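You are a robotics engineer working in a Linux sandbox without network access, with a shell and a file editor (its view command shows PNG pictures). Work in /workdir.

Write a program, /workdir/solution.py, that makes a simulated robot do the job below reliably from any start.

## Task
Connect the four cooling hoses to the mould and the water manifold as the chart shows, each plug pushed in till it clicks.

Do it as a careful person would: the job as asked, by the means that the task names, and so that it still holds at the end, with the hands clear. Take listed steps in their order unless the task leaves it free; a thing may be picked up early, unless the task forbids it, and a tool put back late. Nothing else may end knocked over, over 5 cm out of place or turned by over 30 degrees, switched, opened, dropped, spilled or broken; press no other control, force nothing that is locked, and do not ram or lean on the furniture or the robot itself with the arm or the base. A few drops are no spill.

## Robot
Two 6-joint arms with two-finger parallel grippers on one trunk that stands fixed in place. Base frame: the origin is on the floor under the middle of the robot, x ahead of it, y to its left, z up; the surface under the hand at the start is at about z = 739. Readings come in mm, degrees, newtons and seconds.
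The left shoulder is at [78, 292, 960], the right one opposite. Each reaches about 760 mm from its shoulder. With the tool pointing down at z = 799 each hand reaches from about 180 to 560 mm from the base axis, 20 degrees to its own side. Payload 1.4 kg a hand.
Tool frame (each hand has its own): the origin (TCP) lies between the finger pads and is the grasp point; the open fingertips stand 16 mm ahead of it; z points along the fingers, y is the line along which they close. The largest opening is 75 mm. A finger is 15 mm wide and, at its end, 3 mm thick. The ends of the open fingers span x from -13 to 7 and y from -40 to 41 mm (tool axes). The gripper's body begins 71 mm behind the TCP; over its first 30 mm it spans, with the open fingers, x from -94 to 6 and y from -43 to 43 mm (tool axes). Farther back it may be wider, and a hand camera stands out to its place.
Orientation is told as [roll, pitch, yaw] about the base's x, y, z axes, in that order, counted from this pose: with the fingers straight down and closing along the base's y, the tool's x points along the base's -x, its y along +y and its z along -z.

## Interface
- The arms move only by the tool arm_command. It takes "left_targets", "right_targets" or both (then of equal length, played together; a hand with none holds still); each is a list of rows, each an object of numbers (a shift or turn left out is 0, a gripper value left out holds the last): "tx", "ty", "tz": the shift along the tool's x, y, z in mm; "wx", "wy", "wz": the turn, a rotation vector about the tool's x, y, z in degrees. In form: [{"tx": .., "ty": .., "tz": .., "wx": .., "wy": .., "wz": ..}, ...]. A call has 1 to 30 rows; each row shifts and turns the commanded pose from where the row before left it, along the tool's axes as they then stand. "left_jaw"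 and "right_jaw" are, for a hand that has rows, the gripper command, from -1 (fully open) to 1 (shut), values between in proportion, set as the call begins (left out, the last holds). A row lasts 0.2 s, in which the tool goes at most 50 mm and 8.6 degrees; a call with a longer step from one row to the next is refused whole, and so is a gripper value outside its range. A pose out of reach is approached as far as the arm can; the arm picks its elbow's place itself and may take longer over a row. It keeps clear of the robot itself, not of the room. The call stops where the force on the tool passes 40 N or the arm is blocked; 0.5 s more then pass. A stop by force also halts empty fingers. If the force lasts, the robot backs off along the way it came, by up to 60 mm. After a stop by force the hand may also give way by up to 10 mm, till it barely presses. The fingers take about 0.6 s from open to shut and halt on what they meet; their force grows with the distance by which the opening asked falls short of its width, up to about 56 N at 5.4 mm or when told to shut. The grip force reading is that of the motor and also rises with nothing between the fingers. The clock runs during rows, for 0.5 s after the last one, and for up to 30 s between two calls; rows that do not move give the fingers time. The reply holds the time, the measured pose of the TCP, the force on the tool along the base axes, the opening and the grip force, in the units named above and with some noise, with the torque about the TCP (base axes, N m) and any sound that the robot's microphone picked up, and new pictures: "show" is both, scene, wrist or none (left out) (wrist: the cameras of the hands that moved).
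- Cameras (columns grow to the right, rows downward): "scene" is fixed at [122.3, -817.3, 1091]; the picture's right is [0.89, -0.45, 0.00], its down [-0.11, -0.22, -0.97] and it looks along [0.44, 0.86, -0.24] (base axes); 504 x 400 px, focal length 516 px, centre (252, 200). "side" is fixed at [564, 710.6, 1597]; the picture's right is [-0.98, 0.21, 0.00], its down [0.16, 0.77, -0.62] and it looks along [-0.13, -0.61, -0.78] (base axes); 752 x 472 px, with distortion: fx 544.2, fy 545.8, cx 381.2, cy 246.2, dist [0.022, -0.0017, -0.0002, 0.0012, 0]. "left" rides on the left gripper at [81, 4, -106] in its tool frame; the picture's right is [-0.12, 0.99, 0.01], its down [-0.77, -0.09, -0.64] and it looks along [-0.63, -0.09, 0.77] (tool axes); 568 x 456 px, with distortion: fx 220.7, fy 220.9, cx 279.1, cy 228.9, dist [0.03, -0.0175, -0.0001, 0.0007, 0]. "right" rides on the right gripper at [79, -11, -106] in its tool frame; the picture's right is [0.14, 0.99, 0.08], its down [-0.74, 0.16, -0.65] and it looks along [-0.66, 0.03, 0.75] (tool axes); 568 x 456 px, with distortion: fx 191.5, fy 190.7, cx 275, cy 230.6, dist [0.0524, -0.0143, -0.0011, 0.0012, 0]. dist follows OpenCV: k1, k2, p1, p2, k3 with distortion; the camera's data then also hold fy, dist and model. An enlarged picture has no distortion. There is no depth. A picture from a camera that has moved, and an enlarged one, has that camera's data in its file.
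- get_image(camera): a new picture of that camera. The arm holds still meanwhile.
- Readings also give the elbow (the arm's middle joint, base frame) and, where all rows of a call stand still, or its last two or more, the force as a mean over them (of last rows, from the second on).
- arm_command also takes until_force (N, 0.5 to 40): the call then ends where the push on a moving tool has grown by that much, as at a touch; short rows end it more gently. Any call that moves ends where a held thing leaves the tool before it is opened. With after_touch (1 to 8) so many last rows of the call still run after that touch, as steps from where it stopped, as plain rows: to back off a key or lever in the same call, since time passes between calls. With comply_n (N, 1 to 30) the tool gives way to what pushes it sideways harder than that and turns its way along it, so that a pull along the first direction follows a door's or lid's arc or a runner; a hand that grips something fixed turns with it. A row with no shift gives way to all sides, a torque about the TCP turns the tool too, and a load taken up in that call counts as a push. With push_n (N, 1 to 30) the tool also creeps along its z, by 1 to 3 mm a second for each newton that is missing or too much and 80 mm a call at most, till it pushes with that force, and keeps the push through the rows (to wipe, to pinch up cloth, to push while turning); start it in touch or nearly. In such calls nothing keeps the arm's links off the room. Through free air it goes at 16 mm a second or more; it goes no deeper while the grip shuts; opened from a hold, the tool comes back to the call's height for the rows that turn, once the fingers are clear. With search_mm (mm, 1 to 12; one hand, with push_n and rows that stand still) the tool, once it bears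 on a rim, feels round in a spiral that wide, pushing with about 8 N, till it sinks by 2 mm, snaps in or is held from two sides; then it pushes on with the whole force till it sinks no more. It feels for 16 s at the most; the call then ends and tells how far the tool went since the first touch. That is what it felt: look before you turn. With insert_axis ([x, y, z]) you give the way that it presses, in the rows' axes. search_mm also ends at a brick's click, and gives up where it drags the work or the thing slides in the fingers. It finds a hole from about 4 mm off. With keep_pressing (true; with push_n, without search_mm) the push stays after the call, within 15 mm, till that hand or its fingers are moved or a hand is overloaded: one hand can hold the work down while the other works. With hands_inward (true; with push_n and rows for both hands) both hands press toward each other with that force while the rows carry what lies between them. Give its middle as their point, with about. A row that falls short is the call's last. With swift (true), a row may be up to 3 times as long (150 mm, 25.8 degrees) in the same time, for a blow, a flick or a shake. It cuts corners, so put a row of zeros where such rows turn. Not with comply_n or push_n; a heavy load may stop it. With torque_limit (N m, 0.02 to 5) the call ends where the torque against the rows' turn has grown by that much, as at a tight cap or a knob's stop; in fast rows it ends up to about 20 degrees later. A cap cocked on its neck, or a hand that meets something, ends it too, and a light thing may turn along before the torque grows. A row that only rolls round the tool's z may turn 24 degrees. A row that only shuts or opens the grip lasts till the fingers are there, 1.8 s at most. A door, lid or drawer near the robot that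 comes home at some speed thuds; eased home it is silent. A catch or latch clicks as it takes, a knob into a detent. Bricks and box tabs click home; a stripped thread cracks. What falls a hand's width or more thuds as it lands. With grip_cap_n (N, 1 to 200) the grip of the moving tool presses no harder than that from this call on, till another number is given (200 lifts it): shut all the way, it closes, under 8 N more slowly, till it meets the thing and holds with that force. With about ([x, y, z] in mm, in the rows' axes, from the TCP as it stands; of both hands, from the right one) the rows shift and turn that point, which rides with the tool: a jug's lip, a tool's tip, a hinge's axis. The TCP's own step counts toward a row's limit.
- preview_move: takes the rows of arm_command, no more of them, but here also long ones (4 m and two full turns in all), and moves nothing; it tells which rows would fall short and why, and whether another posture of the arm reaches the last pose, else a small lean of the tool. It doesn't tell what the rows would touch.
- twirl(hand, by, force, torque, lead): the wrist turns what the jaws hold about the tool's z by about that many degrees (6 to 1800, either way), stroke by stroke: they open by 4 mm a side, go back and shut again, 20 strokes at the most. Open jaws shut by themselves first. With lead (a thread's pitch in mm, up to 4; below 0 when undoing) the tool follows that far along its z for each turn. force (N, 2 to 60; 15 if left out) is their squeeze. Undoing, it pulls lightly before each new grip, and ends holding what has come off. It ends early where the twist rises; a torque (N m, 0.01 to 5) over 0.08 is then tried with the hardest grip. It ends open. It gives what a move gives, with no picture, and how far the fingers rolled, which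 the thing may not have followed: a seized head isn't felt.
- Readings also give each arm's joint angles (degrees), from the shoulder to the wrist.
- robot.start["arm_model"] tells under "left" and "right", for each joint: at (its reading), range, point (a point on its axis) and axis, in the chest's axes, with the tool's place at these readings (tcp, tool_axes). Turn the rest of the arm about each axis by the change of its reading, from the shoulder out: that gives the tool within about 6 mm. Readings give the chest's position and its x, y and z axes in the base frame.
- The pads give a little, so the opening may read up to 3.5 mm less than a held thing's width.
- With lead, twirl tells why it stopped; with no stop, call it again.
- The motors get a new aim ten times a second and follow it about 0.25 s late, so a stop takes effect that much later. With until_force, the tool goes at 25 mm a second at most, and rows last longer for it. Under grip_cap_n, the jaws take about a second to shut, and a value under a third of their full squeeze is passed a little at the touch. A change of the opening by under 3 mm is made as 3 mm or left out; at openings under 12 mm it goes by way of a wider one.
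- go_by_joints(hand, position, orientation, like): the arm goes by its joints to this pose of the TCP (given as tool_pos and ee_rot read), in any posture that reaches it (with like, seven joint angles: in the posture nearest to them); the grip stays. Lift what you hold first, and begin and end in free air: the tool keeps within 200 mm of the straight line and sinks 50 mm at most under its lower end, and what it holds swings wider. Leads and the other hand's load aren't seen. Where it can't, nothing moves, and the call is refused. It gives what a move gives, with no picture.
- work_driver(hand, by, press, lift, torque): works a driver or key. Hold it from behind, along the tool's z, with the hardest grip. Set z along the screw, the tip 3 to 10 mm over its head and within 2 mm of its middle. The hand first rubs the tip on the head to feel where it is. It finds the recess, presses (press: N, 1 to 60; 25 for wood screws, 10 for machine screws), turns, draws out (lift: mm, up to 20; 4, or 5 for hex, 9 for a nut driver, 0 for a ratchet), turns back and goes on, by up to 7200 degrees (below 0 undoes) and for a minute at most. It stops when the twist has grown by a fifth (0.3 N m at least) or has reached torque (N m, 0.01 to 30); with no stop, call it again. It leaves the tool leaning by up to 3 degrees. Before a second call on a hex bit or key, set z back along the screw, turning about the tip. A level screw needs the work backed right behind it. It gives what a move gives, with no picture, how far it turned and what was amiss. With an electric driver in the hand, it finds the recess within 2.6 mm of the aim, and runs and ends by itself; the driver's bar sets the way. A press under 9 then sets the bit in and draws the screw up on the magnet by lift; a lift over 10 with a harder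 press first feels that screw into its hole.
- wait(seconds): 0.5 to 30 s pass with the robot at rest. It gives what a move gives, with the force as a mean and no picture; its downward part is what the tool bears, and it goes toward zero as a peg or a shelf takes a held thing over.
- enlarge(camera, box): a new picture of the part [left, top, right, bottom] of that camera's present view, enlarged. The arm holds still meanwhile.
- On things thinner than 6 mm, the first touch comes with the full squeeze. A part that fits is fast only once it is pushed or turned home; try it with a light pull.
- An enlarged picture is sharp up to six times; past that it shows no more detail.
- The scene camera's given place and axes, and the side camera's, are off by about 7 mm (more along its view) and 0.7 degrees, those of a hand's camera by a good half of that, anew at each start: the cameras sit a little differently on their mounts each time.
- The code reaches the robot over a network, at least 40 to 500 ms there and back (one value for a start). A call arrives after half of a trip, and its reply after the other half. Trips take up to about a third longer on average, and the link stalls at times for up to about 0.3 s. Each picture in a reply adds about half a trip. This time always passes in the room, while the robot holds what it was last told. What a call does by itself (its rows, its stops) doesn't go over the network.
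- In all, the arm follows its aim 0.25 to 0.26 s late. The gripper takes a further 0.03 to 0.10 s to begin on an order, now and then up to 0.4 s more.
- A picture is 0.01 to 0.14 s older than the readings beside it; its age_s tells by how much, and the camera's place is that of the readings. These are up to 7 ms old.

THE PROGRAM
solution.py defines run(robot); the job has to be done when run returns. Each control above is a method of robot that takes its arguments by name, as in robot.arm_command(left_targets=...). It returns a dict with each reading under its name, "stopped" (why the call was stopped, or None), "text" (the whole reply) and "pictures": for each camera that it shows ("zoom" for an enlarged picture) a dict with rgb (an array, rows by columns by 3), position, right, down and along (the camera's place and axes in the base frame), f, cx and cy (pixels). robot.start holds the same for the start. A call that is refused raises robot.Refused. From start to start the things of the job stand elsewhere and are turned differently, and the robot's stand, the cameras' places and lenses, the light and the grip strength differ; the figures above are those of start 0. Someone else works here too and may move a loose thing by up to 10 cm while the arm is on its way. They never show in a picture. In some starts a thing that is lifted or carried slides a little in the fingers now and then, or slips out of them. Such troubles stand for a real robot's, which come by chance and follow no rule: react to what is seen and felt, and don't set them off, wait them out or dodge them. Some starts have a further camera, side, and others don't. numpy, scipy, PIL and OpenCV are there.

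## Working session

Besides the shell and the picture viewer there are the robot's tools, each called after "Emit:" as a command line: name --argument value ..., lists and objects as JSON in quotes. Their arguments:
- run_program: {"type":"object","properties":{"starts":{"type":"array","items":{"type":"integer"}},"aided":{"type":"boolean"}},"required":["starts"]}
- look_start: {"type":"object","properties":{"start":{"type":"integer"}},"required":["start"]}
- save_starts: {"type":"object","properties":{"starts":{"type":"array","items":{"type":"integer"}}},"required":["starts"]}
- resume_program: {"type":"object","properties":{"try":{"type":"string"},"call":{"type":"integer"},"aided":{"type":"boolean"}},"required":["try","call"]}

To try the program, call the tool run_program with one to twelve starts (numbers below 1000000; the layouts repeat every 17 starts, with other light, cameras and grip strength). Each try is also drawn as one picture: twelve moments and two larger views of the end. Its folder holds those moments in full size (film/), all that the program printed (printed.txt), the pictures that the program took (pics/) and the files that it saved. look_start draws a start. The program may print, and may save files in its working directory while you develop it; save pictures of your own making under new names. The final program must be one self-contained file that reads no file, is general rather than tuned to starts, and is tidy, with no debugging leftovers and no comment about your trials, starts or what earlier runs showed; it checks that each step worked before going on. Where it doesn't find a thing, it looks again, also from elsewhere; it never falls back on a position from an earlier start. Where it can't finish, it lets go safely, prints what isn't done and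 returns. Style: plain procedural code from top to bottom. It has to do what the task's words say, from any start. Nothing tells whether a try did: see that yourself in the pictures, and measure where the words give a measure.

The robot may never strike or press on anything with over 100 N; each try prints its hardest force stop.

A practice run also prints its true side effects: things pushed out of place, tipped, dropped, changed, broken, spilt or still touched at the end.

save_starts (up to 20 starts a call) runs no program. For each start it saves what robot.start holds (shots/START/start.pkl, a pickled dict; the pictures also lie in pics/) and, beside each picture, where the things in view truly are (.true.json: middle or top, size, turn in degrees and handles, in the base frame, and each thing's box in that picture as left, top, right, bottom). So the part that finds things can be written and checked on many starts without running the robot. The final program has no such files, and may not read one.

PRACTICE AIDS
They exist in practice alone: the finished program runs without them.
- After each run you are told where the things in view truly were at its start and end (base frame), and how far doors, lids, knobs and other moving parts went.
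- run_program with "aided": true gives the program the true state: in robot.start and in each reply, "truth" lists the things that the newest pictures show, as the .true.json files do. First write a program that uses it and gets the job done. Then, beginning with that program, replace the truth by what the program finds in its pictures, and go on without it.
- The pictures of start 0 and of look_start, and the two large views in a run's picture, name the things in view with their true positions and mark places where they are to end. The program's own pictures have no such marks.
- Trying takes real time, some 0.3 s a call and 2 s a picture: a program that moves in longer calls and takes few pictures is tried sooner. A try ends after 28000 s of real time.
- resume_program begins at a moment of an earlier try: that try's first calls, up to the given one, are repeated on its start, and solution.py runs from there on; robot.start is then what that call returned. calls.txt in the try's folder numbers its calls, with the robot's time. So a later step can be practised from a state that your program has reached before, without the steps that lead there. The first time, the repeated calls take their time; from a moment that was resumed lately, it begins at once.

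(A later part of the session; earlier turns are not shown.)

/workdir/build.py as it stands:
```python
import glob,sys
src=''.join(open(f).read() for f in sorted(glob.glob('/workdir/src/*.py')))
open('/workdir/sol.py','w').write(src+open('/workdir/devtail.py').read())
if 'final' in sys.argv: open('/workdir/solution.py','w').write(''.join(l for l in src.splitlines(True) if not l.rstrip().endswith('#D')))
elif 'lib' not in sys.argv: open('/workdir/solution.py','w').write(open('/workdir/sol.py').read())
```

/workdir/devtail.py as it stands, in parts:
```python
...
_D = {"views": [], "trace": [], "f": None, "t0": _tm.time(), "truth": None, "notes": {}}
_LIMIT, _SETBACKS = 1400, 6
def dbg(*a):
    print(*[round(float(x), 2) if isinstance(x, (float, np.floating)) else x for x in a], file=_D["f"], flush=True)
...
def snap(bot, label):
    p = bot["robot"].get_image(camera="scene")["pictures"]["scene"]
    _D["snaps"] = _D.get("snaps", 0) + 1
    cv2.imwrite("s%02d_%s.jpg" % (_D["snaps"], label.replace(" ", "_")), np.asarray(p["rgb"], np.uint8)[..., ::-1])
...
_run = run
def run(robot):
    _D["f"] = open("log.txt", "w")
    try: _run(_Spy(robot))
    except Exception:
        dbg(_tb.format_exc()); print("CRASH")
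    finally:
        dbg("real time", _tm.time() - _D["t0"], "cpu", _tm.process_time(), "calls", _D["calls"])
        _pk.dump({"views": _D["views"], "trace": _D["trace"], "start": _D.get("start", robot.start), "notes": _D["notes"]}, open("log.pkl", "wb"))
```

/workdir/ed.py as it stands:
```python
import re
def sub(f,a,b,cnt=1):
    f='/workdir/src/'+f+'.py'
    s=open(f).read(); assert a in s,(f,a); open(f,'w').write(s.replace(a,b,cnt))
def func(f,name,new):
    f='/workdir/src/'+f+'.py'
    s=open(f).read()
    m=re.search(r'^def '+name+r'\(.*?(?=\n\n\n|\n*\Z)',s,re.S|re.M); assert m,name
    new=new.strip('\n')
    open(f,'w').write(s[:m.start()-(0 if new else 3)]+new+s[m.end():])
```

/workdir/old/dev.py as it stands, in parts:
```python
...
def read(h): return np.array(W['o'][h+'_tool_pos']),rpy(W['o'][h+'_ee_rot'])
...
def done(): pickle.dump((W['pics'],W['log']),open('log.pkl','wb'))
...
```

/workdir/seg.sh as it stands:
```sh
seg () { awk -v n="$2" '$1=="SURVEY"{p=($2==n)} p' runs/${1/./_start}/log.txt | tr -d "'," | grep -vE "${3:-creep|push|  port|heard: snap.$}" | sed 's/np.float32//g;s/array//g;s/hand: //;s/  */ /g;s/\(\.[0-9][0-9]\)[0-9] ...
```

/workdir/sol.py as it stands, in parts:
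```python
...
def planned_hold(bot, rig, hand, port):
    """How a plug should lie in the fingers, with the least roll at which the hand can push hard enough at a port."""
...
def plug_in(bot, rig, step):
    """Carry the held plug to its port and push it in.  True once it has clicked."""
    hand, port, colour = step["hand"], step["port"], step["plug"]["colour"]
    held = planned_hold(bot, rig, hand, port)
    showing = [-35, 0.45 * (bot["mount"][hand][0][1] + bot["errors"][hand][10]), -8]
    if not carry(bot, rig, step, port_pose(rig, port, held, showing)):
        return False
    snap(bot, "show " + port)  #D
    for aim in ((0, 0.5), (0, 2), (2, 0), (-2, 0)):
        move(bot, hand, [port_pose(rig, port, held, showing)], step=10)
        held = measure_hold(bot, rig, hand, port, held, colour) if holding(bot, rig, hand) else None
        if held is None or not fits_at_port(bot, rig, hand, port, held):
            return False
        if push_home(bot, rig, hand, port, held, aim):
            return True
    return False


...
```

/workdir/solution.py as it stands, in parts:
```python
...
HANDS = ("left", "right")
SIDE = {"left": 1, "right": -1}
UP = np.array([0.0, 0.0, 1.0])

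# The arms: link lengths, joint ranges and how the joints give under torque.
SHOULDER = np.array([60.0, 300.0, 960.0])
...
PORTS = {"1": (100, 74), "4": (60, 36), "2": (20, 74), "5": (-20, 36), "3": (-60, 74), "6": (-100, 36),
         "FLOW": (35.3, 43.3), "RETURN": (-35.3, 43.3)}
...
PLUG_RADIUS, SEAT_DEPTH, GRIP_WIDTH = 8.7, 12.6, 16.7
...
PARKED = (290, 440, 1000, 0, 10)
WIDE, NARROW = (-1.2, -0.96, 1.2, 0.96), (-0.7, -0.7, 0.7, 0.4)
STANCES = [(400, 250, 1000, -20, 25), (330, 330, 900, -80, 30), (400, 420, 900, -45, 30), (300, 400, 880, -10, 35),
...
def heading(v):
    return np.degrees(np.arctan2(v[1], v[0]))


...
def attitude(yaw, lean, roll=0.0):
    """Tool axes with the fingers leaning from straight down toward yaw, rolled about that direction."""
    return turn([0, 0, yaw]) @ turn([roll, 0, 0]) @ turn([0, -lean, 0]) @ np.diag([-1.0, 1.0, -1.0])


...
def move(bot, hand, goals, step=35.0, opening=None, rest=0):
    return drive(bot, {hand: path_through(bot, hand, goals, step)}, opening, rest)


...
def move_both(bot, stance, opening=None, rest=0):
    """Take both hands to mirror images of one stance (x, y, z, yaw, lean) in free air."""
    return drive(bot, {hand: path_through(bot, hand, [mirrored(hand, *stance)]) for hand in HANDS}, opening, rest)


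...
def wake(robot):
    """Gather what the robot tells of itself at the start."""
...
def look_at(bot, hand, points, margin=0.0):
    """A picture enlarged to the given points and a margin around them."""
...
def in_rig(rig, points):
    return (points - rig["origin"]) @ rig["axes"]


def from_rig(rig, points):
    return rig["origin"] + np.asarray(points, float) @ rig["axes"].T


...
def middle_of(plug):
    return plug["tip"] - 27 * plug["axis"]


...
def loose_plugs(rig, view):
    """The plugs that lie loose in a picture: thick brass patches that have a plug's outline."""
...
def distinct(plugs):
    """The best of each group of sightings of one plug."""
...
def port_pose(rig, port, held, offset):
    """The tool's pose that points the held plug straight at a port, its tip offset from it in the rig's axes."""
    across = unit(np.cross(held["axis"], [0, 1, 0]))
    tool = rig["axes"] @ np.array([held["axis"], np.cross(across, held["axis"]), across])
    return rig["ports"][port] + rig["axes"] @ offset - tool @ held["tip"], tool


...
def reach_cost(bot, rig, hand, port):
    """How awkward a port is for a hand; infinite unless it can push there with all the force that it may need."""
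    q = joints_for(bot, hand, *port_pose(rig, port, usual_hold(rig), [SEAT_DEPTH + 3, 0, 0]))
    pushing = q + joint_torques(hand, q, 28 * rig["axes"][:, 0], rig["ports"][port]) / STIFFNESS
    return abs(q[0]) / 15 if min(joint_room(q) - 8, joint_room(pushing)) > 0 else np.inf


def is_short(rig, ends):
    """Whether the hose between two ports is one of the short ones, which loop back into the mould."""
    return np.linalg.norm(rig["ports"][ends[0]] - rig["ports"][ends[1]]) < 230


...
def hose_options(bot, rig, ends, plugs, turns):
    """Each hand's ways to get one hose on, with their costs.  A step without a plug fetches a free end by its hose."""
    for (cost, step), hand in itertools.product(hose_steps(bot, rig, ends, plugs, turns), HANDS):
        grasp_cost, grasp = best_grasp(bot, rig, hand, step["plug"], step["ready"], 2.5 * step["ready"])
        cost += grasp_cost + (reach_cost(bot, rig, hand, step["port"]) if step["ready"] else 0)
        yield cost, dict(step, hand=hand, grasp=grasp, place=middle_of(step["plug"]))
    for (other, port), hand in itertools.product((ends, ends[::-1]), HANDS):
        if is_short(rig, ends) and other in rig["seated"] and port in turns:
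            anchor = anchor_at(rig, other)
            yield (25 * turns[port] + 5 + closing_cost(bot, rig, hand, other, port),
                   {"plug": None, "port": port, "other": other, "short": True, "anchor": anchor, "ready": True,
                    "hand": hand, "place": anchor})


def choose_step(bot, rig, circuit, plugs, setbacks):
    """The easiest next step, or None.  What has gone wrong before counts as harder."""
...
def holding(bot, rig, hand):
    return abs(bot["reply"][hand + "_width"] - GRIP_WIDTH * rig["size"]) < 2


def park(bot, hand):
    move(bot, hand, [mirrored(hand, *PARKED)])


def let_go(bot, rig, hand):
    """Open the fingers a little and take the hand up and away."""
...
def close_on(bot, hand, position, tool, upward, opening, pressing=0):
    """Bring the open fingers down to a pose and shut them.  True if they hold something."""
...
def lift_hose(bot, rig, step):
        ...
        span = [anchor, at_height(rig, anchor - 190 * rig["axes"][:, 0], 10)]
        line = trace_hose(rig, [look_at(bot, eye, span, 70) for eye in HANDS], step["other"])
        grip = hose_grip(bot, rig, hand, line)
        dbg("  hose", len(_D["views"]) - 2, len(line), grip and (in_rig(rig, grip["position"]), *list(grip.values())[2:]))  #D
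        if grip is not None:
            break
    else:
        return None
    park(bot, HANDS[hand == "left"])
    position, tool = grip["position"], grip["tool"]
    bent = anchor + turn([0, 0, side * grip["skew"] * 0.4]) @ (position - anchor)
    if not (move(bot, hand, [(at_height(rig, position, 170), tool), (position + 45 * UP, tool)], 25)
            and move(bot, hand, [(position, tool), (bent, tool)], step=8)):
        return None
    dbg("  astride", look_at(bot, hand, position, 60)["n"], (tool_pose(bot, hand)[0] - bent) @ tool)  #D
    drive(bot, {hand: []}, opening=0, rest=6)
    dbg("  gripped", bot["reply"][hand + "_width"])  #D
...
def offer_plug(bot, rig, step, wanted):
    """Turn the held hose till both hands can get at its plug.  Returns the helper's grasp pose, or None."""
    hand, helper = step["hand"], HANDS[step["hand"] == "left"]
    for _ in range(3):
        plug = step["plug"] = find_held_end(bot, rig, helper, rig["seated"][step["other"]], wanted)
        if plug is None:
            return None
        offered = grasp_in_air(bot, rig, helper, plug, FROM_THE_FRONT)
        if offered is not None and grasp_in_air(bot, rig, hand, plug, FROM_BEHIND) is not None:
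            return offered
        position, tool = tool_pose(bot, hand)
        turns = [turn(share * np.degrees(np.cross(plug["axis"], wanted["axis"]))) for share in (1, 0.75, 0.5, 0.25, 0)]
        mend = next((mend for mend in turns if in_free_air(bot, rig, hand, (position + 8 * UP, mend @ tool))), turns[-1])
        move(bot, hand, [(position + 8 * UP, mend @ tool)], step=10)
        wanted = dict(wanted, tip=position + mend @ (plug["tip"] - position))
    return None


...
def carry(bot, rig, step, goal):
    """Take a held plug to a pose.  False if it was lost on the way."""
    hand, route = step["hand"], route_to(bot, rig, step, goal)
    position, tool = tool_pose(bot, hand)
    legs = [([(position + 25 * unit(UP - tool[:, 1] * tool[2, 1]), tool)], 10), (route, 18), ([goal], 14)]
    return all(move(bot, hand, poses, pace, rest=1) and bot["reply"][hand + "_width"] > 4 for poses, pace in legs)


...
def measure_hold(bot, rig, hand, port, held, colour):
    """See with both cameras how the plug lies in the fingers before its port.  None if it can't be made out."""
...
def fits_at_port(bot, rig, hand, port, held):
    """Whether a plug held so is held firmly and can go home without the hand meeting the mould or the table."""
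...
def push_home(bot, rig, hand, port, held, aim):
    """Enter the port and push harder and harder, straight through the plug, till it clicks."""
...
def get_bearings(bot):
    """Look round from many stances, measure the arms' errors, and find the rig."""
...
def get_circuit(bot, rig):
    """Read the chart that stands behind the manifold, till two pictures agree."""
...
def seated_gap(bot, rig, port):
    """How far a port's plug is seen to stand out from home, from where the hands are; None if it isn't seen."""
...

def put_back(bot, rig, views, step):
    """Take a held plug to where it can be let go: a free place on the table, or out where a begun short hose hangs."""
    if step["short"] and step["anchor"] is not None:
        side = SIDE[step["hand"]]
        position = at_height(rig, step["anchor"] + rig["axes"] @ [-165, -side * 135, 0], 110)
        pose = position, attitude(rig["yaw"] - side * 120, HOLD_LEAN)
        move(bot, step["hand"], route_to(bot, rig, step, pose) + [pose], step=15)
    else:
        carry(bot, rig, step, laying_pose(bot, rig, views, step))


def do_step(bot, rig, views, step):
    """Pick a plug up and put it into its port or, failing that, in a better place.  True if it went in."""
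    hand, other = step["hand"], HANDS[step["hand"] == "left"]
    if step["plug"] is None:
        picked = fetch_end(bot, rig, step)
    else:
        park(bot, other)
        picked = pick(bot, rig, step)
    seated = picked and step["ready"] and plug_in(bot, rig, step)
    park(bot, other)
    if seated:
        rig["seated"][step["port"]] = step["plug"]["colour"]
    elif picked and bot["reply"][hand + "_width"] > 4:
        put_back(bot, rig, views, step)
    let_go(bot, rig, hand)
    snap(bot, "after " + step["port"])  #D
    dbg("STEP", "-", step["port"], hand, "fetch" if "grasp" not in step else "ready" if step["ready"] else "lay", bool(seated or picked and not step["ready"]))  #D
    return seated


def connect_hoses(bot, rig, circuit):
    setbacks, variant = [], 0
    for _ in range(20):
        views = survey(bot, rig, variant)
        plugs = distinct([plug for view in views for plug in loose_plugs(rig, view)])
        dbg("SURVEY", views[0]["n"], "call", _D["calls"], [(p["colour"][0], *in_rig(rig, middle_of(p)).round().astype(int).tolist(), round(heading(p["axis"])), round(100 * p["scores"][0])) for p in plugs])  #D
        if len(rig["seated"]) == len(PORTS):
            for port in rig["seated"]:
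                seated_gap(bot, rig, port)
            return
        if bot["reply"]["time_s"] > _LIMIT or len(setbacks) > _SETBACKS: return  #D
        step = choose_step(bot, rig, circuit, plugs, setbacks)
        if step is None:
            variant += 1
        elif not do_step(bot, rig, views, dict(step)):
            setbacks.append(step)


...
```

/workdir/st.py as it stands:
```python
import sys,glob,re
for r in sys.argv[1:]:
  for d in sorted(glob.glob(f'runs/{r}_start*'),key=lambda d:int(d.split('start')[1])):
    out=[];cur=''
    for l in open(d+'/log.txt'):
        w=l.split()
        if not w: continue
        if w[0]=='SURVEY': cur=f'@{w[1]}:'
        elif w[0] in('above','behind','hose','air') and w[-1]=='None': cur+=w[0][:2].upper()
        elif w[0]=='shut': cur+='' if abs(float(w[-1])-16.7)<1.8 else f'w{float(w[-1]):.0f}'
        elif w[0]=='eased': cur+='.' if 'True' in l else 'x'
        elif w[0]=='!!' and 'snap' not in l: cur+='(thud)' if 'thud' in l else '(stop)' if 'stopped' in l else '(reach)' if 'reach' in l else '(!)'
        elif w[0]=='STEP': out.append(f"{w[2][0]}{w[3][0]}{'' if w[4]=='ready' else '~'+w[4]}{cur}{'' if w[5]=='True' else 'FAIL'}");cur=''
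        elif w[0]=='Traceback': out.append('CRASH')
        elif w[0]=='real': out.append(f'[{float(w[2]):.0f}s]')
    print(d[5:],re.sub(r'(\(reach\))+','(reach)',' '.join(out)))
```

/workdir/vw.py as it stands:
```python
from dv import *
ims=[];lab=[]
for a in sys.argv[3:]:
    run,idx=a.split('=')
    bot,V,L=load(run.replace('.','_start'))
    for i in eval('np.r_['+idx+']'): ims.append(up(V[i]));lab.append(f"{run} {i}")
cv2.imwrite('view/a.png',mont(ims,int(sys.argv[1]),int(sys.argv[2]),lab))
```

```bash
cd /workdir && cat > e2.py <<'E'
from ed import *
sub('f_plan','''        cost += grasp_cost + (reach_cost(bot, rig, hand, step["port"]) if step["ready"] else 0)
''','''        cost += grasp_cost + abs(SIDE[hand] * step["plug"]["tip"][1] - SHOULDER[1]) / 200
        cost += reach_cost(bot, rig, hand, step["port"]) if step["ready"] else 0
''')
func('g_act','plug_in','''
def showing_pose(bot, rig, hand, port, held):
    """The pose before a port at which the hand's own camera sees the port above the held plug."""
    return port_pose(rig, port, held, [-35, 0.45 * (bot["mount"][hand][0][1] + bot["errors"][hand][10]), -8])


def plug_in(bot, rig, hand, port, colour):
    """Push a plug that is held before its port in.  True once it has clicked."""
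    held = planned_hold(bot, rig, hand, port)
    for aim in ((0, 0.5), (0, 2), (2, 0), (-2, 0)):
        move(bot, hand, [showing_pose(bot, rig, hand, port, held)], step=10)
        held = measure_hold(bot, rig, hand, port, held, colour) if holding(bot, rig, hand) else None
        if held is None or not fits_at_port(bot, rig, hand, port, held):
            return False
        if push_home(bot, rig, hand, port, held, aim):
            return True
    return False


def push_again(bot, rig, port, gap):
    """Take hold of a plug that stands out of its port by a gap, and push it home."""
    hand = min(HANDS, key=lambda hand: reach_cost(bot, rig, hand, port))
    position, tool = port_pose(rig, port, planned_hold(bot, rig, hand, port), [SEAT_DEPTH * rig["size"] - gap, 0, 0])
    park(bot, OTHER[hand])
    move(bot, hand, [(position - 130 * tool[:, 2], tool)])
    if close_on(bot, hand, position, tool, -tool[:, 2], 28):
        plug_in(bot, rig, hand, port, rig["seated"][port])
    park(bot, OTHER[hand])
    let_go(bot, rig, hand)
''')
sub('a_head','SIDE = {"left": 1, "right": -1}\n','SIDE = {"left": 1, "right": -1}\nOTHER = {"left": "right", "right": "left"}\n')
sub('a_head','WIDE, NARROW','LOOKOUTS = [(-150, 200, 0), (-100, 300, 0), (-190, 130, 0), (-80, 150, -25), (-200, 350, 20)]  # ahead, aside, yaw\nWIDE, NARROW')
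func('z_run','survey','''
def go_to_lookout(bot, rig, ahead, aside, yaw):
    """Take the hands high over the table, first the one that may be in the other's way."""
    for hand in sorted(HANDS, key=lambda hand: SIDE[hand] * bot["command"][hand][0][1]):
        left = in_rig(rig, np.array([400, SIDE[hand] * aside, 0]))[1]
        if not move(bot, hand, [(from_rig(rig, [ahead, left, 260]), attitude(SIDE[hand] * yaw, 0))], opening=0, rest=2):
            park(bot, hand)


def survey(bot, rig, circuit):
    """Pictures of the table and the loose plugs in them, from one lookout after another while a plug is missing."""
    views, plugs = [], []
    free = {colour: len(set(ends) - set(rig["seated"])) for colour, ends in circuit.items()}
    due = {colour: count for colour, count in free.items() if count == 2 or not is_short(rig, circuit[colour])}
    for lookout in LOOKOUTS:
        go_to_lookout(bot, rig, *lookout)
        for hand, strip in itertools.product(HANDS, ((-100, 350), (230, 680))):
            views.append(look_at(bot, hand, [[x, SIDE[hand] * y, rig["origin"][2]] for x in (220, 620) for y in strip]))
            plugs = distinct(plugs + loose_plugs(rig, views[-1]))
        if all(sum(plug["colour"] == colour for plug in plugs) >= count for colour, count in due.items()):
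            break
    dbg("SURVEY", views[0]["n"], "call", _D["calls"], len(views), [(p["colour"][0], *in_rig(rig, middle_of(p)).round().astype(int).tolist(), round(heading(p["axis"])), round(100 * p["scores"][0])) for p in plugs])  #D
    return views, plugs
''')
sub('z_run','def put_back','''def check_ports(bot, rig, ports):
    """See that the plugs in some ports sit home.  One that stands out is pushed in; an empty port counts as free again."""
    for lookout in LOOKOUTS[:3]:
        go_to_lookout(bot, rig, *lookout)
        gaps = {port: seated_gap(bot, rig, port) for port in ports}
        ports = [port for port, gap in gaps.items() if gap is None or gap > 4.5]
        if not ports:
            return True
        for port in ports:
            if gaps[port] is not None and lookout == LOOKOUTS[1]:
                push_again(bot, rig, port, gaps[port])
    for port in ports:
        del rig["seated"][port]
    return False


def put_back''')
sub('z_run','''    seated = picked and step["ready"] and plug_in(bot, rig, step)
''','''    before_port = showing_pose(bot, rig, hand, step["port"], planned_hold(bot, rig, hand, step["port"]))
    seated = (picked and step["ready"] and carry(bot, rig, step, before_port)
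              and plug_in(bot, rig, hand, step["port"], step["plug"]["colour"]))
''')
func('z_run','connect_hoses','''
def connect_hoses(bot, rig, circuit):
    """Go on step by step till all plugs are seen to sit home, or till nothing more can be done."""
    setbacks = []
    while len(setbacks) < 24 and not (len(rig["seated"]) == len(PORTS) and check_ports(bot, rig, PORTS)):
        if bot["reply"]["time_s"] > _LIMIT or len(setbacks) > _SETBACKS: return  #D
        views, plugs = survey(bot, rig, circuit)
        step = choose_step(bot, rig, circuit, views, plugs, setbacks)
        if step is None:
            return
        if not do_step(bot, rig, views, dict(step)):
            setbacks.append(step)
            if step["anchor"] is not None:
                check_ports(bot, rig, [step["other"]])
''')
func('z_run','run','''
def run(robot):
    bot = wake(robot)
    rig = get_bearings(bot)
    circuit = None if rig is None else get_circuit(bot, rig)
    dbg(circuit)  #D
    if circuit is not None:
        connect_hoses(bot, rig, circuit)
    move_both(bot, PARKED, opening=75, rest=3)
    if circuit is None:
        print("No hose is connected:", "the mould was not found." if rig is None else "the chart could not be read.")
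    elif len(rig["seated"]) < len(PORTS):
        print("Not connected:", ", ".join(port for port in PORTS if port not in rig["seated"]))
    else:
        print("All four hoses are connected.")
''')
sub('g_act','''    held = planned_hold(bot, rig, hand, port)
    for aim''','''    held = planned_hold(bot, rig, hand, port)
    snap(bot, "show " + port)  #D
    for aim''')
for f in('g_act','z_run'):
    s=open(f'src/{f}.py').read().replace('HANDS[hand == "left"]','OTHER[hand]').replace('HANDS[step["hand"] == "left"]','OTHER[step["hand"]]');open(f'src/{f}.py','w').write(s)
E
python3 e2.py && sed -i 's/_LIMIT, _SETBACKS = 1400, 6/_LIMIT, _SETBACKS = 1900, 9/' devtail.py && python3 build.py && python3 -m pyflakes solution.py 2>&1 | head; python3 -c "import solution"
```

```text
python3.13: No module named pyflakes
```

Emit:
run_program --starts '[1,2,3,5,7,8,9,10,11,12,13,15]' --aided true

```text
start 1: the program ran to its end; ended at 1257 s after 824 calls; force stops 0; side effects: none; picture: runs/020_start1/film.png
truly, at the start (base frame, mm): blue hose middle [369.0, 6.0, 751.0]; blue hose plug middle [348.0, 286.0, 755.0], turned -170.0 degrees; blue hose plug middle [339.0, -275.0, 755.0], turned -9.0 degrees; red hose middle [428.0, -97.0, 751.0]; red hose plug middle [395.0, 173.0, 755.0], turned 23.0 degrees; red hose plug middle [436.0, -371.0, 755.0], turned 3.0 degrees; yellow hose middle [480.0, 200.0, 752.0]; yellow hose plug middle [513.0, 348.0, 755.0], turned 163.0 degrees; yellow hose plug middle [466.0, 51.0, 755.0], turned -11.0 degrees; green hose middle [435.0, -203.0, 756.0]; green hose plug middle [476.0, -70.0, 755.0], turned 172.0 degrees; green hose plug middle [379.0, -332.0, 756.0], turned -31.0 degrees; cooling chart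 middle [801.0, -142.0, 882.0], turned -96.0 degrees
truly, at the end (base frame, mm): blue hose middle [358.0, 53.0, 790.0]; blue hose plug middle [483.0, 224.0, 824.0], turned -89.0 degrees; blue hose plug middle [481.0, -121.0, 792.0], turned -93.0 degrees; red hose middle [376.0, -8.0, 771.0]; red hose plug middle [483.0, 183.0, 785.0], turned 91.0 degrees; red hose plug middle [481.0, -193.0, 792.0], turned 140.0 degrees; yellow hose middle [403.0, 83.0, 792.0]; yellow hose plug middle [483.0, 142.0, 823.0], turned 79.0 degrees; yellow hose plug middle [482.0, 21.0, 785.0], turned 97.0 degrees; green hose middle [403.0, 79.0, 804.0]; green hose plug middle [483.0, 102.0, 785.0], turned 93.0 degrees; green hose plug middle [482.0, 60.0, 824.0], turned -93.0 degrees
All four hoses are connected.

start 2: the program ran to its end; ended at 1229 s after 602 calls; force stops 0; side effects: none; picture: runs/020_start2/film.png
truly, at the start (base frame, mm): blue hose middle [363.0, 164.0, 749.0]; blue hose plug middle [299.0, 440.0, 751.0], turned 13.0 degrees; blue hose plug middle [421.0, -115.0, 752.0], turned -148.0 degrees; red hose middle [400.0, -12.0, 747.0]; red hose plug middle [397.0, 263.0, 751.0], turned -1.0 degrees; red hose plug middle [408.0, -286.0, 751.0], turned 178.0 degrees; yellow hose middle [465.0, 298.0, 748.0]; yellow hose plug middle [475.0, 436.0, 751.0], turned -159.0 degrees; yellow hose plug middle [454.0, 153.0, 751.0], turned -1.0 degrees; green hose middle [345.0, -82.0, 748.0]; green hose plug middle [342.0, 57.0, 751.0], turned 6.0 degrees; green hose plug middle [331.0, -221.0, 751.0], turned 177.0 degrees; cooling chart middle [817.0, -158.0, 883.0], turned -80.0 degrees
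truly, at the end (base frame, mm): blue hose middle [336.0, 97.0, 757.0]; blue hose plug middle [317.0, 366.0, 751.0], turned -11.0 degrees; blue hose plug middle [498.0, -69.0, 789.0], turned -85.0 degrees; red hose middle [389.0, 119.0, 747.0]; red hose plug middle [387.0, 393.0, 751.0], turned -2.0 degrees; red hose plug middle [400.0, -155.0, 751.0], turned -176.0 degrees; yellow hose middle [335.0, 191.0, 773.0]; yellow hose plug middle [239.0, 182.0, 679.0], turned 41.0 degrees; yellow hose plug middle [472.0, 194.0, 819.0], turned -89.0 degrees; green hose middle [398.0, 128.0, 797.0]; green hose plug middle [475.0, 154.0, 781.0], turned -87.0 degrees; green hose plug middle [479.0, 112.0, 819.0], turned -83.0 degrees
Not connected: 1, 4, 6, RETURN

start 3: the program ran to its end; ended at 999 s after 656 calls; force stops 1, the hardest at 40 N; side effects: none; picture: runs/020_start3/film.png
truly, at the start (base frame, mm): blue hose middle [337.0, 101.0, 736.0]; blue hose plug middle [370.0, 384.0, 741.0], turned -9.0 degrees; blue hose plug middle [308.0, -183.0, 741.0], turned -4.0 degrees; red hose middle [383.0, -12.0, 737.0]; red hose plug middle [446.0, 254.0, 741.0], turned -20.0 degrees; red hose plug middle [348.0, -283.0, 741.0], turned -11.0 degrees; yellow hose middle [492.0, 270.0, 738.0]; yellow hose plug middle [554.0, 408.0, 741.0], turned -30.0 degrees; yellow hose plug middle [445.0, 125.0, 741.0], turned 165.0 degrees; green hose middle [445.0, -141.0, 738.0]; green hose plug middle [474.0, -2.0, 741.0], turned 168.0 degrees; green hose plug middle [414.0, -279.0, 741.0], turned -16.0 degrees
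truly, at the end (base frame, mm): blue hose middle [352.0, 65.0, 771.0]; blue hose plug middle [483.0, 234.0, 810.0], turned -90.0 degrees; blue hose plug middle [465.0, -111.0, 778.0], turned -113.0 degrees; red hose middle [366.0, 6.0, 757.0]; red hose plug middle [482.0, 193.0, 770.0], turned -90.0 degrees; red hose plug middle [461.0, -183.0, 778.0], turned 92.0 degrees; yellow hose middle [398.0, 96.0, 777.0]; yellow hose plug middle [480.0, 153.0, 809.0], turned -78.0 degrees; yellow hose plug middle [473.0, 30.0, 770.0], turned 96.0 degrees; green hose middle [396.0, 91.0, 790.0]; green hose plug middle [477.0, 112.0, 771.0], turned 89.0 degrees; green hose plug middle [475.0, 70.0, 809.0], turned 92.0 degrees
All four hoses are connected.

start 5: the program ran to its end; ended at 1087 s after 671 calls; force stops 0; side effects: none; picture: runs/020_start5/film.png
truly, at the start (base frame, mm): blue hose middle [449.0, 94.0, 745.0]; blue hose plug middle [450.0, 372.0, 742.0], turned -169.0 degrees; blue hose plug middle [367.0, -171.0, 742.0], turned -36.0 degrees; red hose middle [360.0, -10.0, 738.0]; red hose plug middle [371.0, 263.0, 742.0], turned 6.0 degrees; red hose plug middle [344.0, -283.0, 742.0], turned 7.0 degrees; yellow hose middle [481.0, 138.0, 739.0]; yellow hose plug middle [503.0, 286.0, 742.0], turned -5.0 degrees; yellow hose plug middle [430.0, -3.0, 742.0], turned 154.0 degrees; green hose middle [435.0, -166.0, 739.0]; green hose plug middle [403.0, -31.0, 742.0], turned 92.0 degrees; green hose plug middle [438.0, -297.0, 742.0], turned -22.0 degrees
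truly, at the end (base frame, mm): blue hose middle [361.0, -1.0, 752.0]; blue hose plug middle [411.0, 261.0, 742.0], turned 157.0 degrees; blue hose plug middle [478.0, -202.0, 778.0], turned -93.0 degrees; red hose middle [347.0, -17.0, 738.0]; red hose plug middle [386.0, 252.0, 742.0], turned 50.0 degrees; red hose plug middle [369.0, -282.0, 742.0], turned -163.0 degrees; yellow hose middle [409.0, 6.0, 780.0]; yellow hose plug middle [491.0, 62.0, 807.0], turned -57.0 degrees; yellow hose plug middle [484.0, -55.0, 770.0], turned 95.0 degrees; green hose middle [410.0, -1.0, 787.0]; green hose plug middle [489.0, 23.0, 771.0], turned 87.0 degrees; green hose plug middle [487.0, -17.0, 807.0], turned 102.0 degrees
Not connected: 1, 4, RETURN

start 7: the program ran to its end; ended at 789 s after 531 calls; force stops 0; side effects: none; picture: runs/020_start7/film.png
truly, at the start (base frame, mm): blue hose middle [419.0, -2.0, 759.0]; blue hose plug middle [354.0, 271.0, 755.0], turned 18.0 degrees; blue hose plug middle [423.0, -282.0, 756.0], turned 180.0 degrees; red hose middle [418.0, 30.0, 751.0]; red hose plug middle [416.0, 303.0, 755.0], turned 0.0 degrees; red hose plug middle [448.0, -240.0, 755.0], turned 17.0 degrees; yellow hose middle [459.0, 266.0, 752.0]; yellow hose plug middle [486.0, 414.0, 755.0], turned 169.0 degrees; yellow hose plug middle [433.0, 118.0, 755.0], turned -9.0 degrees; green hose middle [470.0, -181.0, 754.0]; green hose plug middle [425.0, -48.0, 755.0], turned 18.0 degrees; green hose plug middle [505.0, -317.0, 755.0], turned -165.0 degrees
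truly, at the end (base frame, mm): blue hose middle [383.0, -2.0, 784.0]; blue hose plug middle [490.0, 182.0, 820.0], turned -84.0 degrees; blue hose plug middle [519.0, -159.0, 790.0], turned -91.0 degrees; red hose middle [403.0, -55.0, 770.0]; red hose plug middle [493.0, 143.0, 783.0], turned -82.0 degrees; red hose plug middle [525.0, -227.0, 790.0], turned 145.0 degrees; yellow hose middle [424.0, 40.0, 789.0]; yellow hose plug middle [496.0, 105.0, 819.0], turned 84.0 degrees; yellow hose plug middle [506.0, -11.0, 783.0], turned 97.0 degrees; green hose middle [423.0, 38.0, 800.0]; green hose plug middle [500.0, 67.0, 784.0], turned -93.0 degrees; green hose plug middle [503.0, 27.0, 820.0], turned -84.0 degrees
All four hoses are connected.

start 8: the program ran to its end; ended at 1029 s after 621 calls; force stops 0; side effects: none; picture: runs/020_start8/film.png
truly, at the start (base frame, mm): blue hose middle [386.0, 143.0, 737.0]; blue hose plug middle [352.0, 423.0, 741.0], turned 36.0 degrees; blue hose plug middle [407.0, -140.0, 741.0], turned 14.0 degrees; red hose middle [438.0, 107.0, 737.0]; red hose plug middle [413.0, 380.0, 741.0], turned 4.0 degrees; red hose plug middle [475.0, -164.0, 741.0], turned 17.0 degrees; yellow hose middle [500.0, 441.0, 738.0]; yellow hose plug middle [501.0, 591.0, 741.0], turned 2.0 degrees; yellow hose plug middle [489.0, 291.0, 741.0], turned 176.0 degrees; green hose middle [525.0, -77.0, 738.0]; green hose plug middle [458.0, 37.0, 741.0], turned 45.0 degrees; green hose plug middle [551.0, -212.0, 741.0], turned -172.0 degrees
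truly, at the end (base frame, mm): blue hose middle [421.0, 147.0, 769.0]; blue hose plug middle [523.0, 334.0, 806.0], turned -82.0 degrees; blue hose plug middle [561.0, -7.0, 776.0], turned -90.0 degrees; red hose middle [443.0, 94.0, 756.0]; red hose plug middle [528.0, 295.0, 769.0], turned -81.0 degrees; red hose plug middle [569.0, -75.0, 776.0], turned 154.0 degrees; yellow hose middle [460.0, 187.0, 779.0]; yellow hose plug middle [545.0, 140.0, 769.0], turned -76.0 degrees; yellow hose plug middle [532.0, 256.0, 806.0], turned 109.0 degrees; green hose middle [462.0, 183.0, 792.0]; green hose plug middle [540.0, 178.0, 807.0], turned -85.0 degrees; green hose plug middle [536.0, 218.0, 769.0], turned 95.0 degrees
All four hoses are connected.

start 9: the program ran to its end; ended at 955 s after 555 calls; force stops 0; side effects: cw blue b on the floor; cw green b on the floor; picture: runs/020_start9/film.png
truly, at the start (base frame, mm): blue hose middle [371.0, -95.0, 741.0]; blue hose plug middle [327.0, 178.0, 745.0], turned -160.0 degrees; blue hose plug middle [314.0, -368.0, 745.0], turned -24.0 degrees; red hose middle [444.0, -36.0, 741.0]; red hose plug middle [484.0, 236.0, 746.0], turned 16.0 degrees; red hose plug middle [395.0, -307.0, 745.0], turned 167.0 degrees; yellow hose middle [485.0, 185.0, 745.0]; yellow hose plug middle [512.0, 335.0, 745.0], turned 175.0 degrees; yellow hose plug middle [450.0, 36.0, 745.0], turned -17.0 degrees; green hose middle [450.0, -170.0, 742.0]; green hose plug middle [466.0, -28.0, 745.0], turned -6.0 degrees; green hose plug middle [440.0, -311.0, 745.0], turned 178.0 degrees
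truly, at the end (base frame, mm): blue hose middle [254.0, 203.0, 26.0]; blue hose plug middle [204.0, -72.0, 56.0], turned 175.0 degrees; blue hose plug middle [363.0, 460.0, 5.0], turned -29.0 degrees; red hose middle [374.0, -119.0, 763.0]; red hose plug middle [478.0, 75.0, 775.0], turned -82.0 degrees; red hose plug middle [484.0, -302.0, 783.0], turned 178.0 degrees; yellow hose middle [400.0, -28.0, 793.0]; yellow hose plug middle [479.0, 34.0, 815.0], turned 92.0 degrees; yellow hose plug middle [481.0, -90.0, 775.0], turned 90.0 degrees; green hose middle [212.0, -163.0, 42.0]; green hose plug middle [80.0, -179.0, 56.0], turned -62.0 degrees; green hose plug middle [342.0, -200.0, 9.0], turned 41.0 degrees
Not connected: 1, 5, 3, FLOW

start 10: the program ran to its end; ended at 856 s after 517 calls; force stops 1, the hardest at 40 N; side effects: none; picture: runs/020_start10/film.png
truly, at the start (base frame, mm): blue hose middle [362.0, 219.0, 746.0]; blue hose plug middle [363.0, 504.0, 751.0], turned -2.0 degrees; blue hose plug middle [360.0, -67.0, 751.0], turned -2.0 degrees; red hose middle [434.0, 91.0, 746.0]; red hose plug middle [449.0, 364.0, 751.0], turned -13.0 degrees; red hose plug middle [492.0, -172.0, 751.0], turned -159.0 degrees; yellow hose middle [509.0, 267.0, 748.0]; yellow hose plug middle [525.0, 419.0, 751.0], turned 176.0 degrees; yellow hose plug middle [486.0, 116.0, 751.0], turned -10.0 degrees; green hose middle [548.0, -159.0, 748.0]; green hose plug middle [518.0, -22.0, 751.0], turned -171.0 degrees; green hose plug middle [619.0, -276.0, 751.0], turned 39.0 degrees
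truly, at the end (base frame, mm): blue hose middle [420.0, 164.0, 752.0]; blue hose plug middle [401.0, 448.0, 751.0], turned 4.0 degrees; blue hose plug middle [438.0, -121.0, 752.0], turned -162.0 degrees; red hose middle [433.0, 91.0, 746.0]; red hose plug middle [445.0, 364.0, 751.0], turned -10.0 degrees; red hose plug middle [483.0, -176.0, 751.0], turned -161.0 degrees; yellow hose middle [449.0, 144.0, 787.0]; yellow hose plug middle [522.0, 213.0, 821.0], turned 73.0 degrees; yellow hose plug middle [531.0, 88.0, 781.0], turned 96.0 degrees; green hose middle [389.0, 157.0, 764.0]; green hose plug middle [268.0, 160.0, 696.0], turned -53.0 degrees; green hose plug middle [525.0, 171.0, 781.0], turned 95.0 degrees
Not connected: 1, 4, 3, FLOW, RETURN

start 11: the program ran to its end; ended at 1076 s after 668 calls; force stops 0; side effects: none; picture: runs/020_start11/film.png
truly, at the start (base frame, mm): blue hose middle [352.0, 86.0, 750.0]; blue hose plug middle [347.0, 369.0, 754.0], turned -1.0 degrees; blue hose plug middle [368.0, -198.0, 754.0], turned 2.0 degrees; red hose middle [426.0, -19.0, 753.0]; red hose plug middle [391.0, 251.0, 755.0], turned -144.0 degrees; red hose plug middle [436.0, -293.0, 754.0], turned 1.0 degrees; yellow hose middle [418.0, 283.0, 751.0]; yellow hose plug middle [439.0, 434.0, 754.0], turned 174.0 degrees; yellow hose plug middle [398.0, 133.0, 754.0], turned -3.0 degrees; green hose middle [487.0, -47.0, 752.0]; green hose plug middle [494.0, 80.0, 754.0], turned -32.0 degrees; green hose plug middle [491.0, -184.0, 754.0], turned -174.0 degrees; cooling chart middle [803.0, -133.0, 878.0], turned -101.0 degrees
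truly, at the end (base frame, mm): blue hose middle [392.0, 89.0, 779.0]; blue hose plug middle [511.0, 265.0, 821.0], turned -79.0 degrees; blue hose plug middle [514.0, -79.0, 790.0], turned 95.0 degrees; red hose middle [405.0, 33.0, 774.0]; red hose plug middle [511.0, 225.0, 783.0], turned 39.0 degrees; red hose plug middle [514.0, -150.0, 790.0], turned 92.0 degrees; yellow hose middle [436.0, 126.0, 783.0]; yellow hose plug middle [511.0, 185.0, 820.0], turned 81.0 degrees; yellow hose plug middle [512.0, 64.0, 782.0], turned 93.0 degrees; green hose middle [435.0, 119.0, 794.0]; green hose plug middle [512.0, 145.0, 784.0], turned 90.0 degrees; green hose plug middle [512.0, 104.0, 821.0], turned 106.0 degrees
All four hoses are connected.

start 12: the program ran to its end; ended at 1029 s after 598 calls; force stops 0; side effects: none; picture: runs/020_start12/film.png
truly, at the start (base frame, mm): blue hose middle [381.0, 78.0, 741.0]; blue hose plug middle [404.0, 362.0, 746.0], turned -3.0 degrees; blue hose plug middle [357.0, -205.0, 746.0], turned 57.0 degrees; red hose middle [415.0, -47.0, 744.0]; red hose plug middle [342.0, 207.0, 746.0], turned -132.0 degrees; red hose plug middle [394.0, -316.0, 745.0], turned -16.0 degrees; yellow hose middle [508.0, 239.0, 743.0]; yellow hose plug middle [532.0, 381.0, 745.0], turned -11.0 degrees; yellow hose plug middle [470.0, 99.0, 745.0], turned 174.0 degrees; green hose middle [446.0, -243.0, 749.0]; green hose plug middle [475.0, -110.0, 745.0], turned -15.0 degrees; green hose plug middle [478.0, -343.0, 749.0], turned -115.0 degrees
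truly, at the end (base frame, mm): blue hose middle [379.0, 63.0, 741.0]; blue hose plug middle [403.0, 345.0, 746.0], turned -6.0 degrees; blue hose plug middle [385.0, -219.0, 746.0], turned -172.0 degrees; red hose middle [401.0, -5.0, 741.0]; red hose plug middle [435.0, 267.0, 746.0], turned -15.0 degrees; red hose plug middle [401.0, -279.0, 746.0], turned 2.0 degrees; yellow hose middle [422.0, 3.0, 784.0]; yellow hose plug middle [500.0, 68.0, 814.0], turned -85.0 degrees; yellow hose plug middle [497.0, -55.0, 775.0], turned 90.0 degrees; green hose middle [369.0, -6.0, 774.0]; green hose plug middle [497.0, -14.0, 814.0], turned -89.0 degrees; green hose plug middle [290.0, -13.0, 693.0], turned 167.0 degrees
Not connected: 1, 4, 5, FLOW, RETURN

start 13: the program ran to its end; ended at 931 s after 612 calls; force stops 0; side effects: none; picture: runs/020_start13/film.png
truly, at the start (base frame, mm): blue hose middle [294.0, 70.0, 743.0]; blue hose plug middle [291.0, 353.0, 747.0], turned 3.0 degrees; blue hose plug middle [295.0, -213.0, 747.0], turned 5.0 degrees; red hose middle [428.0, 69.0, 745.0]; red hose plug middle [431.0, 335.0, 747.0], turned -172.0 degrees; red hose plug middle [354.0, -191.0, 748.0], turned -119.0 degrees; yellow hose middle [366.0, 150.0, 744.0]; yellow hose plug middle [359.0, 300.0, 747.0], turned 87.0 degrees; yellow hose plug middle [377.0, 0.0, 747.0], turned 16.0 degrees; green hose middle [395.0, -165.0, 744.0]; green hose plug middle [339.0, -41.0, 747.0], turned 26.0 degrees; green hose plug middle [413.0, -301.0, 747.0], turned -167.0 degrees
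truly, at the end (base frame, mm): blue hose middle [340.0, 20.0, 774.0]; blue hose plug middle [461.0, 194.0, 812.0], turned -86.0 degrees; blue hose plug middle [460.0, -148.0, 782.0], turned -124.0 degrees; red hose middle [355.0, -34.0, 761.0]; red hose plug middle [461.0, 155.0, 775.0], turned -87.0 degrees; red hose plug middle [460.0, -217.0, 782.0], turned -105.0 degrees; yellow hose middle [381.0, 57.0, 784.0]; yellow hose plug middle [460.0, 0.0, 775.0], turned -90.0 degrees; yellow hose plug middle [461.0, 117.0, 811.0], turned -103.0 degrees; green hose middle [383.0, 51.0, 793.0]; green hose plug middle [460.0, 38.0, 812.0], turned -81.0 degrees; green hose plug middle [461.0, 78.0, 776.0], turned -89.0 degrees
All four hoses are connected.

start 15: the program ran to its end; ended at 1167 s after 724 calls; force stops 0; side effects: none; picture: runs/020_start15/film.png
truly, at the start (base frame, mm): blue hose middle [275.0, 121.0, 725.0]; blue hose plug middle [270.0, 400.0, 748.0], turned 133.0 degrees; blue hose plug middle [328.0, -154.0, 745.0], turned 17.0 degrees; red hose middle [393.0, 8.0, 741.0]; red hose plug middle [411.0, 277.0, 745.0], turned 173.0 degrees; red hose plug middle [377.0, -258.0, 745.0], turned -19.0 degrees; yellow hose middle [450.0, 323.0, 742.0]; yellow hose plug middle [425.0, 454.0, 745.0], turned 23.0 degrees; yellow hose plug middle [456.0, 186.0, 745.0], turned 12.0 degrees; green hose middle [438.0, -66.0, 742.0]; green hose plug middle [446.0, 76.0, 745.0], turned 179.0 degrees; green hose plug middle [425.0, -207.0, 745.0], turned -5.0 degrees
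truly, at the end (base frame, mm): blue hose middle [360.0, 72.0, 778.0]; blue hose plug middle [470.0, 256.0, 815.0], turned 93.0 degrees; blue hose plug middle [492.0, -90.0, 783.0], turned 94.0 degrees; red hose middle [384.0, 20.0, 766.0]; red hose plug middle [473.0, 214.0, 775.0], turned 93.0 degrees; red hose plug middle [496.0, -163.0, 783.0], turned 94.0 degrees; yellow hose middle [404.0, 102.0, 775.0]; yellow hose plug middle [483.0, 49.0, 775.0], turned 86.0 degrees; yellow hose plug middle [475.0, 173.0, 814.0], turned 109.0 degrees; green hose middle [399.0, 101.0, 795.0]; green hose plug middle [478.0, 131.0, 776.0], turned 97.0 degrees; green hose plug middle [480.0, 89.0, 815.0], turned 98.0 degrees
All four hoses are connected.
```

```bash
cd /workdir && sed -i "s/        elif w\[0\]=='eased'/        elif w[0]=='held': cur+='H'\n        elif w[0]=='gripped': cur+='' if 5<float(w[-1])<9 else f'g{float(w[-1]):.0f}'\n        elif w[0]=='eased'/" st.py && python3 st.py 020
```

```text
020_start1 2l~lay@50: 2l@57:. 6l~fetch@67:. 3r~lay@81: 3r@88:. 5r~fetch@98:x. 1l~lay@115: Fl~lay@122:HFAIL Fr~lay@128: Fl~lay@135:HFAIL Fr~lay@141: Fl@148:. 4l~lay@158:ABFAIL Rr@163:. 4l@173:(stop)xx(stop)x. 1l@192:. [1561s]
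020_start2 5r~lay@50: 2l~lay@57: 2l~lay@64: 2l@71:. 6l~fetch@81:FAIL 6l~fetch@96:FAIL 6l~fetch@111:FAIL 3r@126:. 6l~fetch@136:FAIL 5r~fetch@151:. 1l~lay@167: Fl@174:. 6l@184:ABFAIL 4l~lay@191: [1495s]
020_start3 2l@50:. 6l~fetch@60:. 3r~lay@74: 3r@81:. 5r~fetch@91:(stop)xxx. Fl@116:. 4l~lay@126: Rl@133:. 4l@143:. 1l@153:. [1300s]
020_start5 2l@50:. 6l~fetch@60:. 3r~lay@90: 3r@113:(stop)FAIL 3r~lay@120: 3r@127:. 5r~fetch@137:. Fr~lay@151: Fl~lay@158:w0FAIL Fr~lay@165: 4l~lay@172: Fr~lay@179: Fl~lay@186: Fr@193:. Rr~lay@203: [1410s]
020_start7 2l@50:. 6l~fetch@60:. 3r@74:. 5r~fetch@84:. Fr@98:. Rr@108:. 4l@118:. 1l@128:. [1058s]
020_start8 2l@51:. 6l~fetch@61:. 5r~lay@75: 5l@82:. 3l~fetch@92:HO. 1l~lay@108: Fl@115:. Rr@125:. 4l@135:FAIL 4l@146:. 1l@156:. [1326s]
020_start9 2l@50:(thud)FAIL 2l@57:. 6l~fetch@67:. 3r@81:(stop)FAIL 3r~lay@88: 3r@95:FAIL 3r~lay@104:(thud)(thud) Rr~lay@111: Rr@134:. 4l@160:. [1699s]
020_start10 Fl~lay@50: 2l~lay@57: 2l@64:. 6l~fetch@74:. 5r~lay@88: 5r~lay@95: 5r~lay@102: 5r~lay@109: 5l~lay@116: 1l~lay@123: 5r@130:(stop)x. 3l~fetch@143:HOHOFAIL 3l~fetch@153:HOHOFAIL [1030s]
020_start11 2l@50:. 6l~fetch@60:. 5r~lay@74: 3r@81:. 5r~fetch@91:(stop)x(stop)x(stop)x. 1l~lay@118: Fl@125:. Rr@135:. 4l@145:. 1l@155:. [1388s]
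020_start12 2l@50:. 6l~fetch@60:. 3r@74:. 5r~fetch@84:FAIL 5r~fetch@99:FAIL 5r~fetch@114:FAIL 5r~fetch@129:FAIL 5r~fetch@144:FAIL Fr~lay@159: Fr~lay@166: Fl~lay@173: 5r~fetch@180:FAIL 4l~lay@195: [1329s]
020_start13 2l@56:. 6l~fetch@66:. 3r@80:. 5r~fetch@90:. 1l~lay@104: Fl@111:. Rr~lay@121: Rr@128:. 4l@138:. 1l@148:(stop)FAIL 1l@157:. [1191s]
020_start15 1l~lay@50: Fr~lay@57: 2l@64:. 6l~fetch@74:. 3l@88:. 5r~fetch@98:. 1l~lay@114: Fl@121:. Rr~lay@131: 4l~lay@138: Rl~lay@145: Rr~lay@152: Rl@159:. 4l@169:. 1l@179:. [1478s]
```

```bash
cd /workdir && . ./seg.sh; W=170; seg 020.12 84 | tail -n +3; seg 020.2 81| tail -n +3; seg 020.2 96| tail -n +3;  seg 020.10 143| tail -n +3; python3 vw.py 6 260 020.12=90:94,97,98 020.2=87:91,94,95 020.10=147:151
```

```text
 hose 88 28 (([-167.4 -59.6 22. ]) 20 15 144)
 astride 90 [ 1.2 -0.5 1. ]
 gripped 6.7
 air 91 (([-233. 52.4 73.2]) ([-91.6 75.2 -47.8]) ([ 29.1 -45. ]) [(0.85) (0.99)])
 air 93 (([-216.3 63.8 131.3]) ([-18.5 11.5 8.2]) ([ 28.2 -25.7]) [(0.96) (0.85)])
 air 95 (([-207.1 58.3 152. ]) ([-9.7 3. 12.7]) ([ 28.8 -16.8]) [(0.95) (0.70)])
STEP - 5 right fetch False
 seated 3 [(0.74 -0.0) (0.8 -2.0)]
 hose 85 28 (([-188. 33.3 22. ]) 20 50 168)
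 astride 87 [-0.5 -3.8 0.4]
 gripped 6.6
 air 88 (([-173.5 -175.6 56.9]) ([-29.3 19.8 -71.1]) ([ 15.5 -45. ]) [(1.0) (0.82)])
 air 90 (([-184. -181.7 104.8]) ([-5.4 6.7 2.7]) ([ 14.5 -28.6]) [(0.94) (0.97)])
 air 92 (([-186.3 -178.8 106.5]) ([-1.7 -3.1 2. ]) ([ 14.7 -29.3]) [(0.94) (0.94)])
STEP - 6 left fetch False
 seated 2 [(0.0 0.0) (0.75 0.8)]
 hose 100 28 (([-188.3 40.8 22. ]) 20 50 168)
 astride 102 [ 0.6 -4.8 0.5]
 gripped 6.6
 air 103 (([-176.7 -175.8 57. ]) ([-28. 16.8 -71.2]) ([ 12.7 -44. ]) [(1.0) (0.79)])
 air 105 (([-181.5 -180.9 105.8]) ([-7.2 9.4 4.4]) ([ 14.3 -28.3]) [(0.94) (0.97)])
 air 107 (([-186.8 -177.2 110.6]) ([-1. -6.2 5.1]) ([ 12.2 -28.7]) [(0.96) (0.99)])
STEP - 6 left fetch False
 seated 2 [(0.0 0.0) (0.75 0.4)]
 hose 147 3 None
 hose 149 2 None
STEP - 3 left fetch False
 seated 5 [(0.56 0.6) (0.75 1.1)]
```

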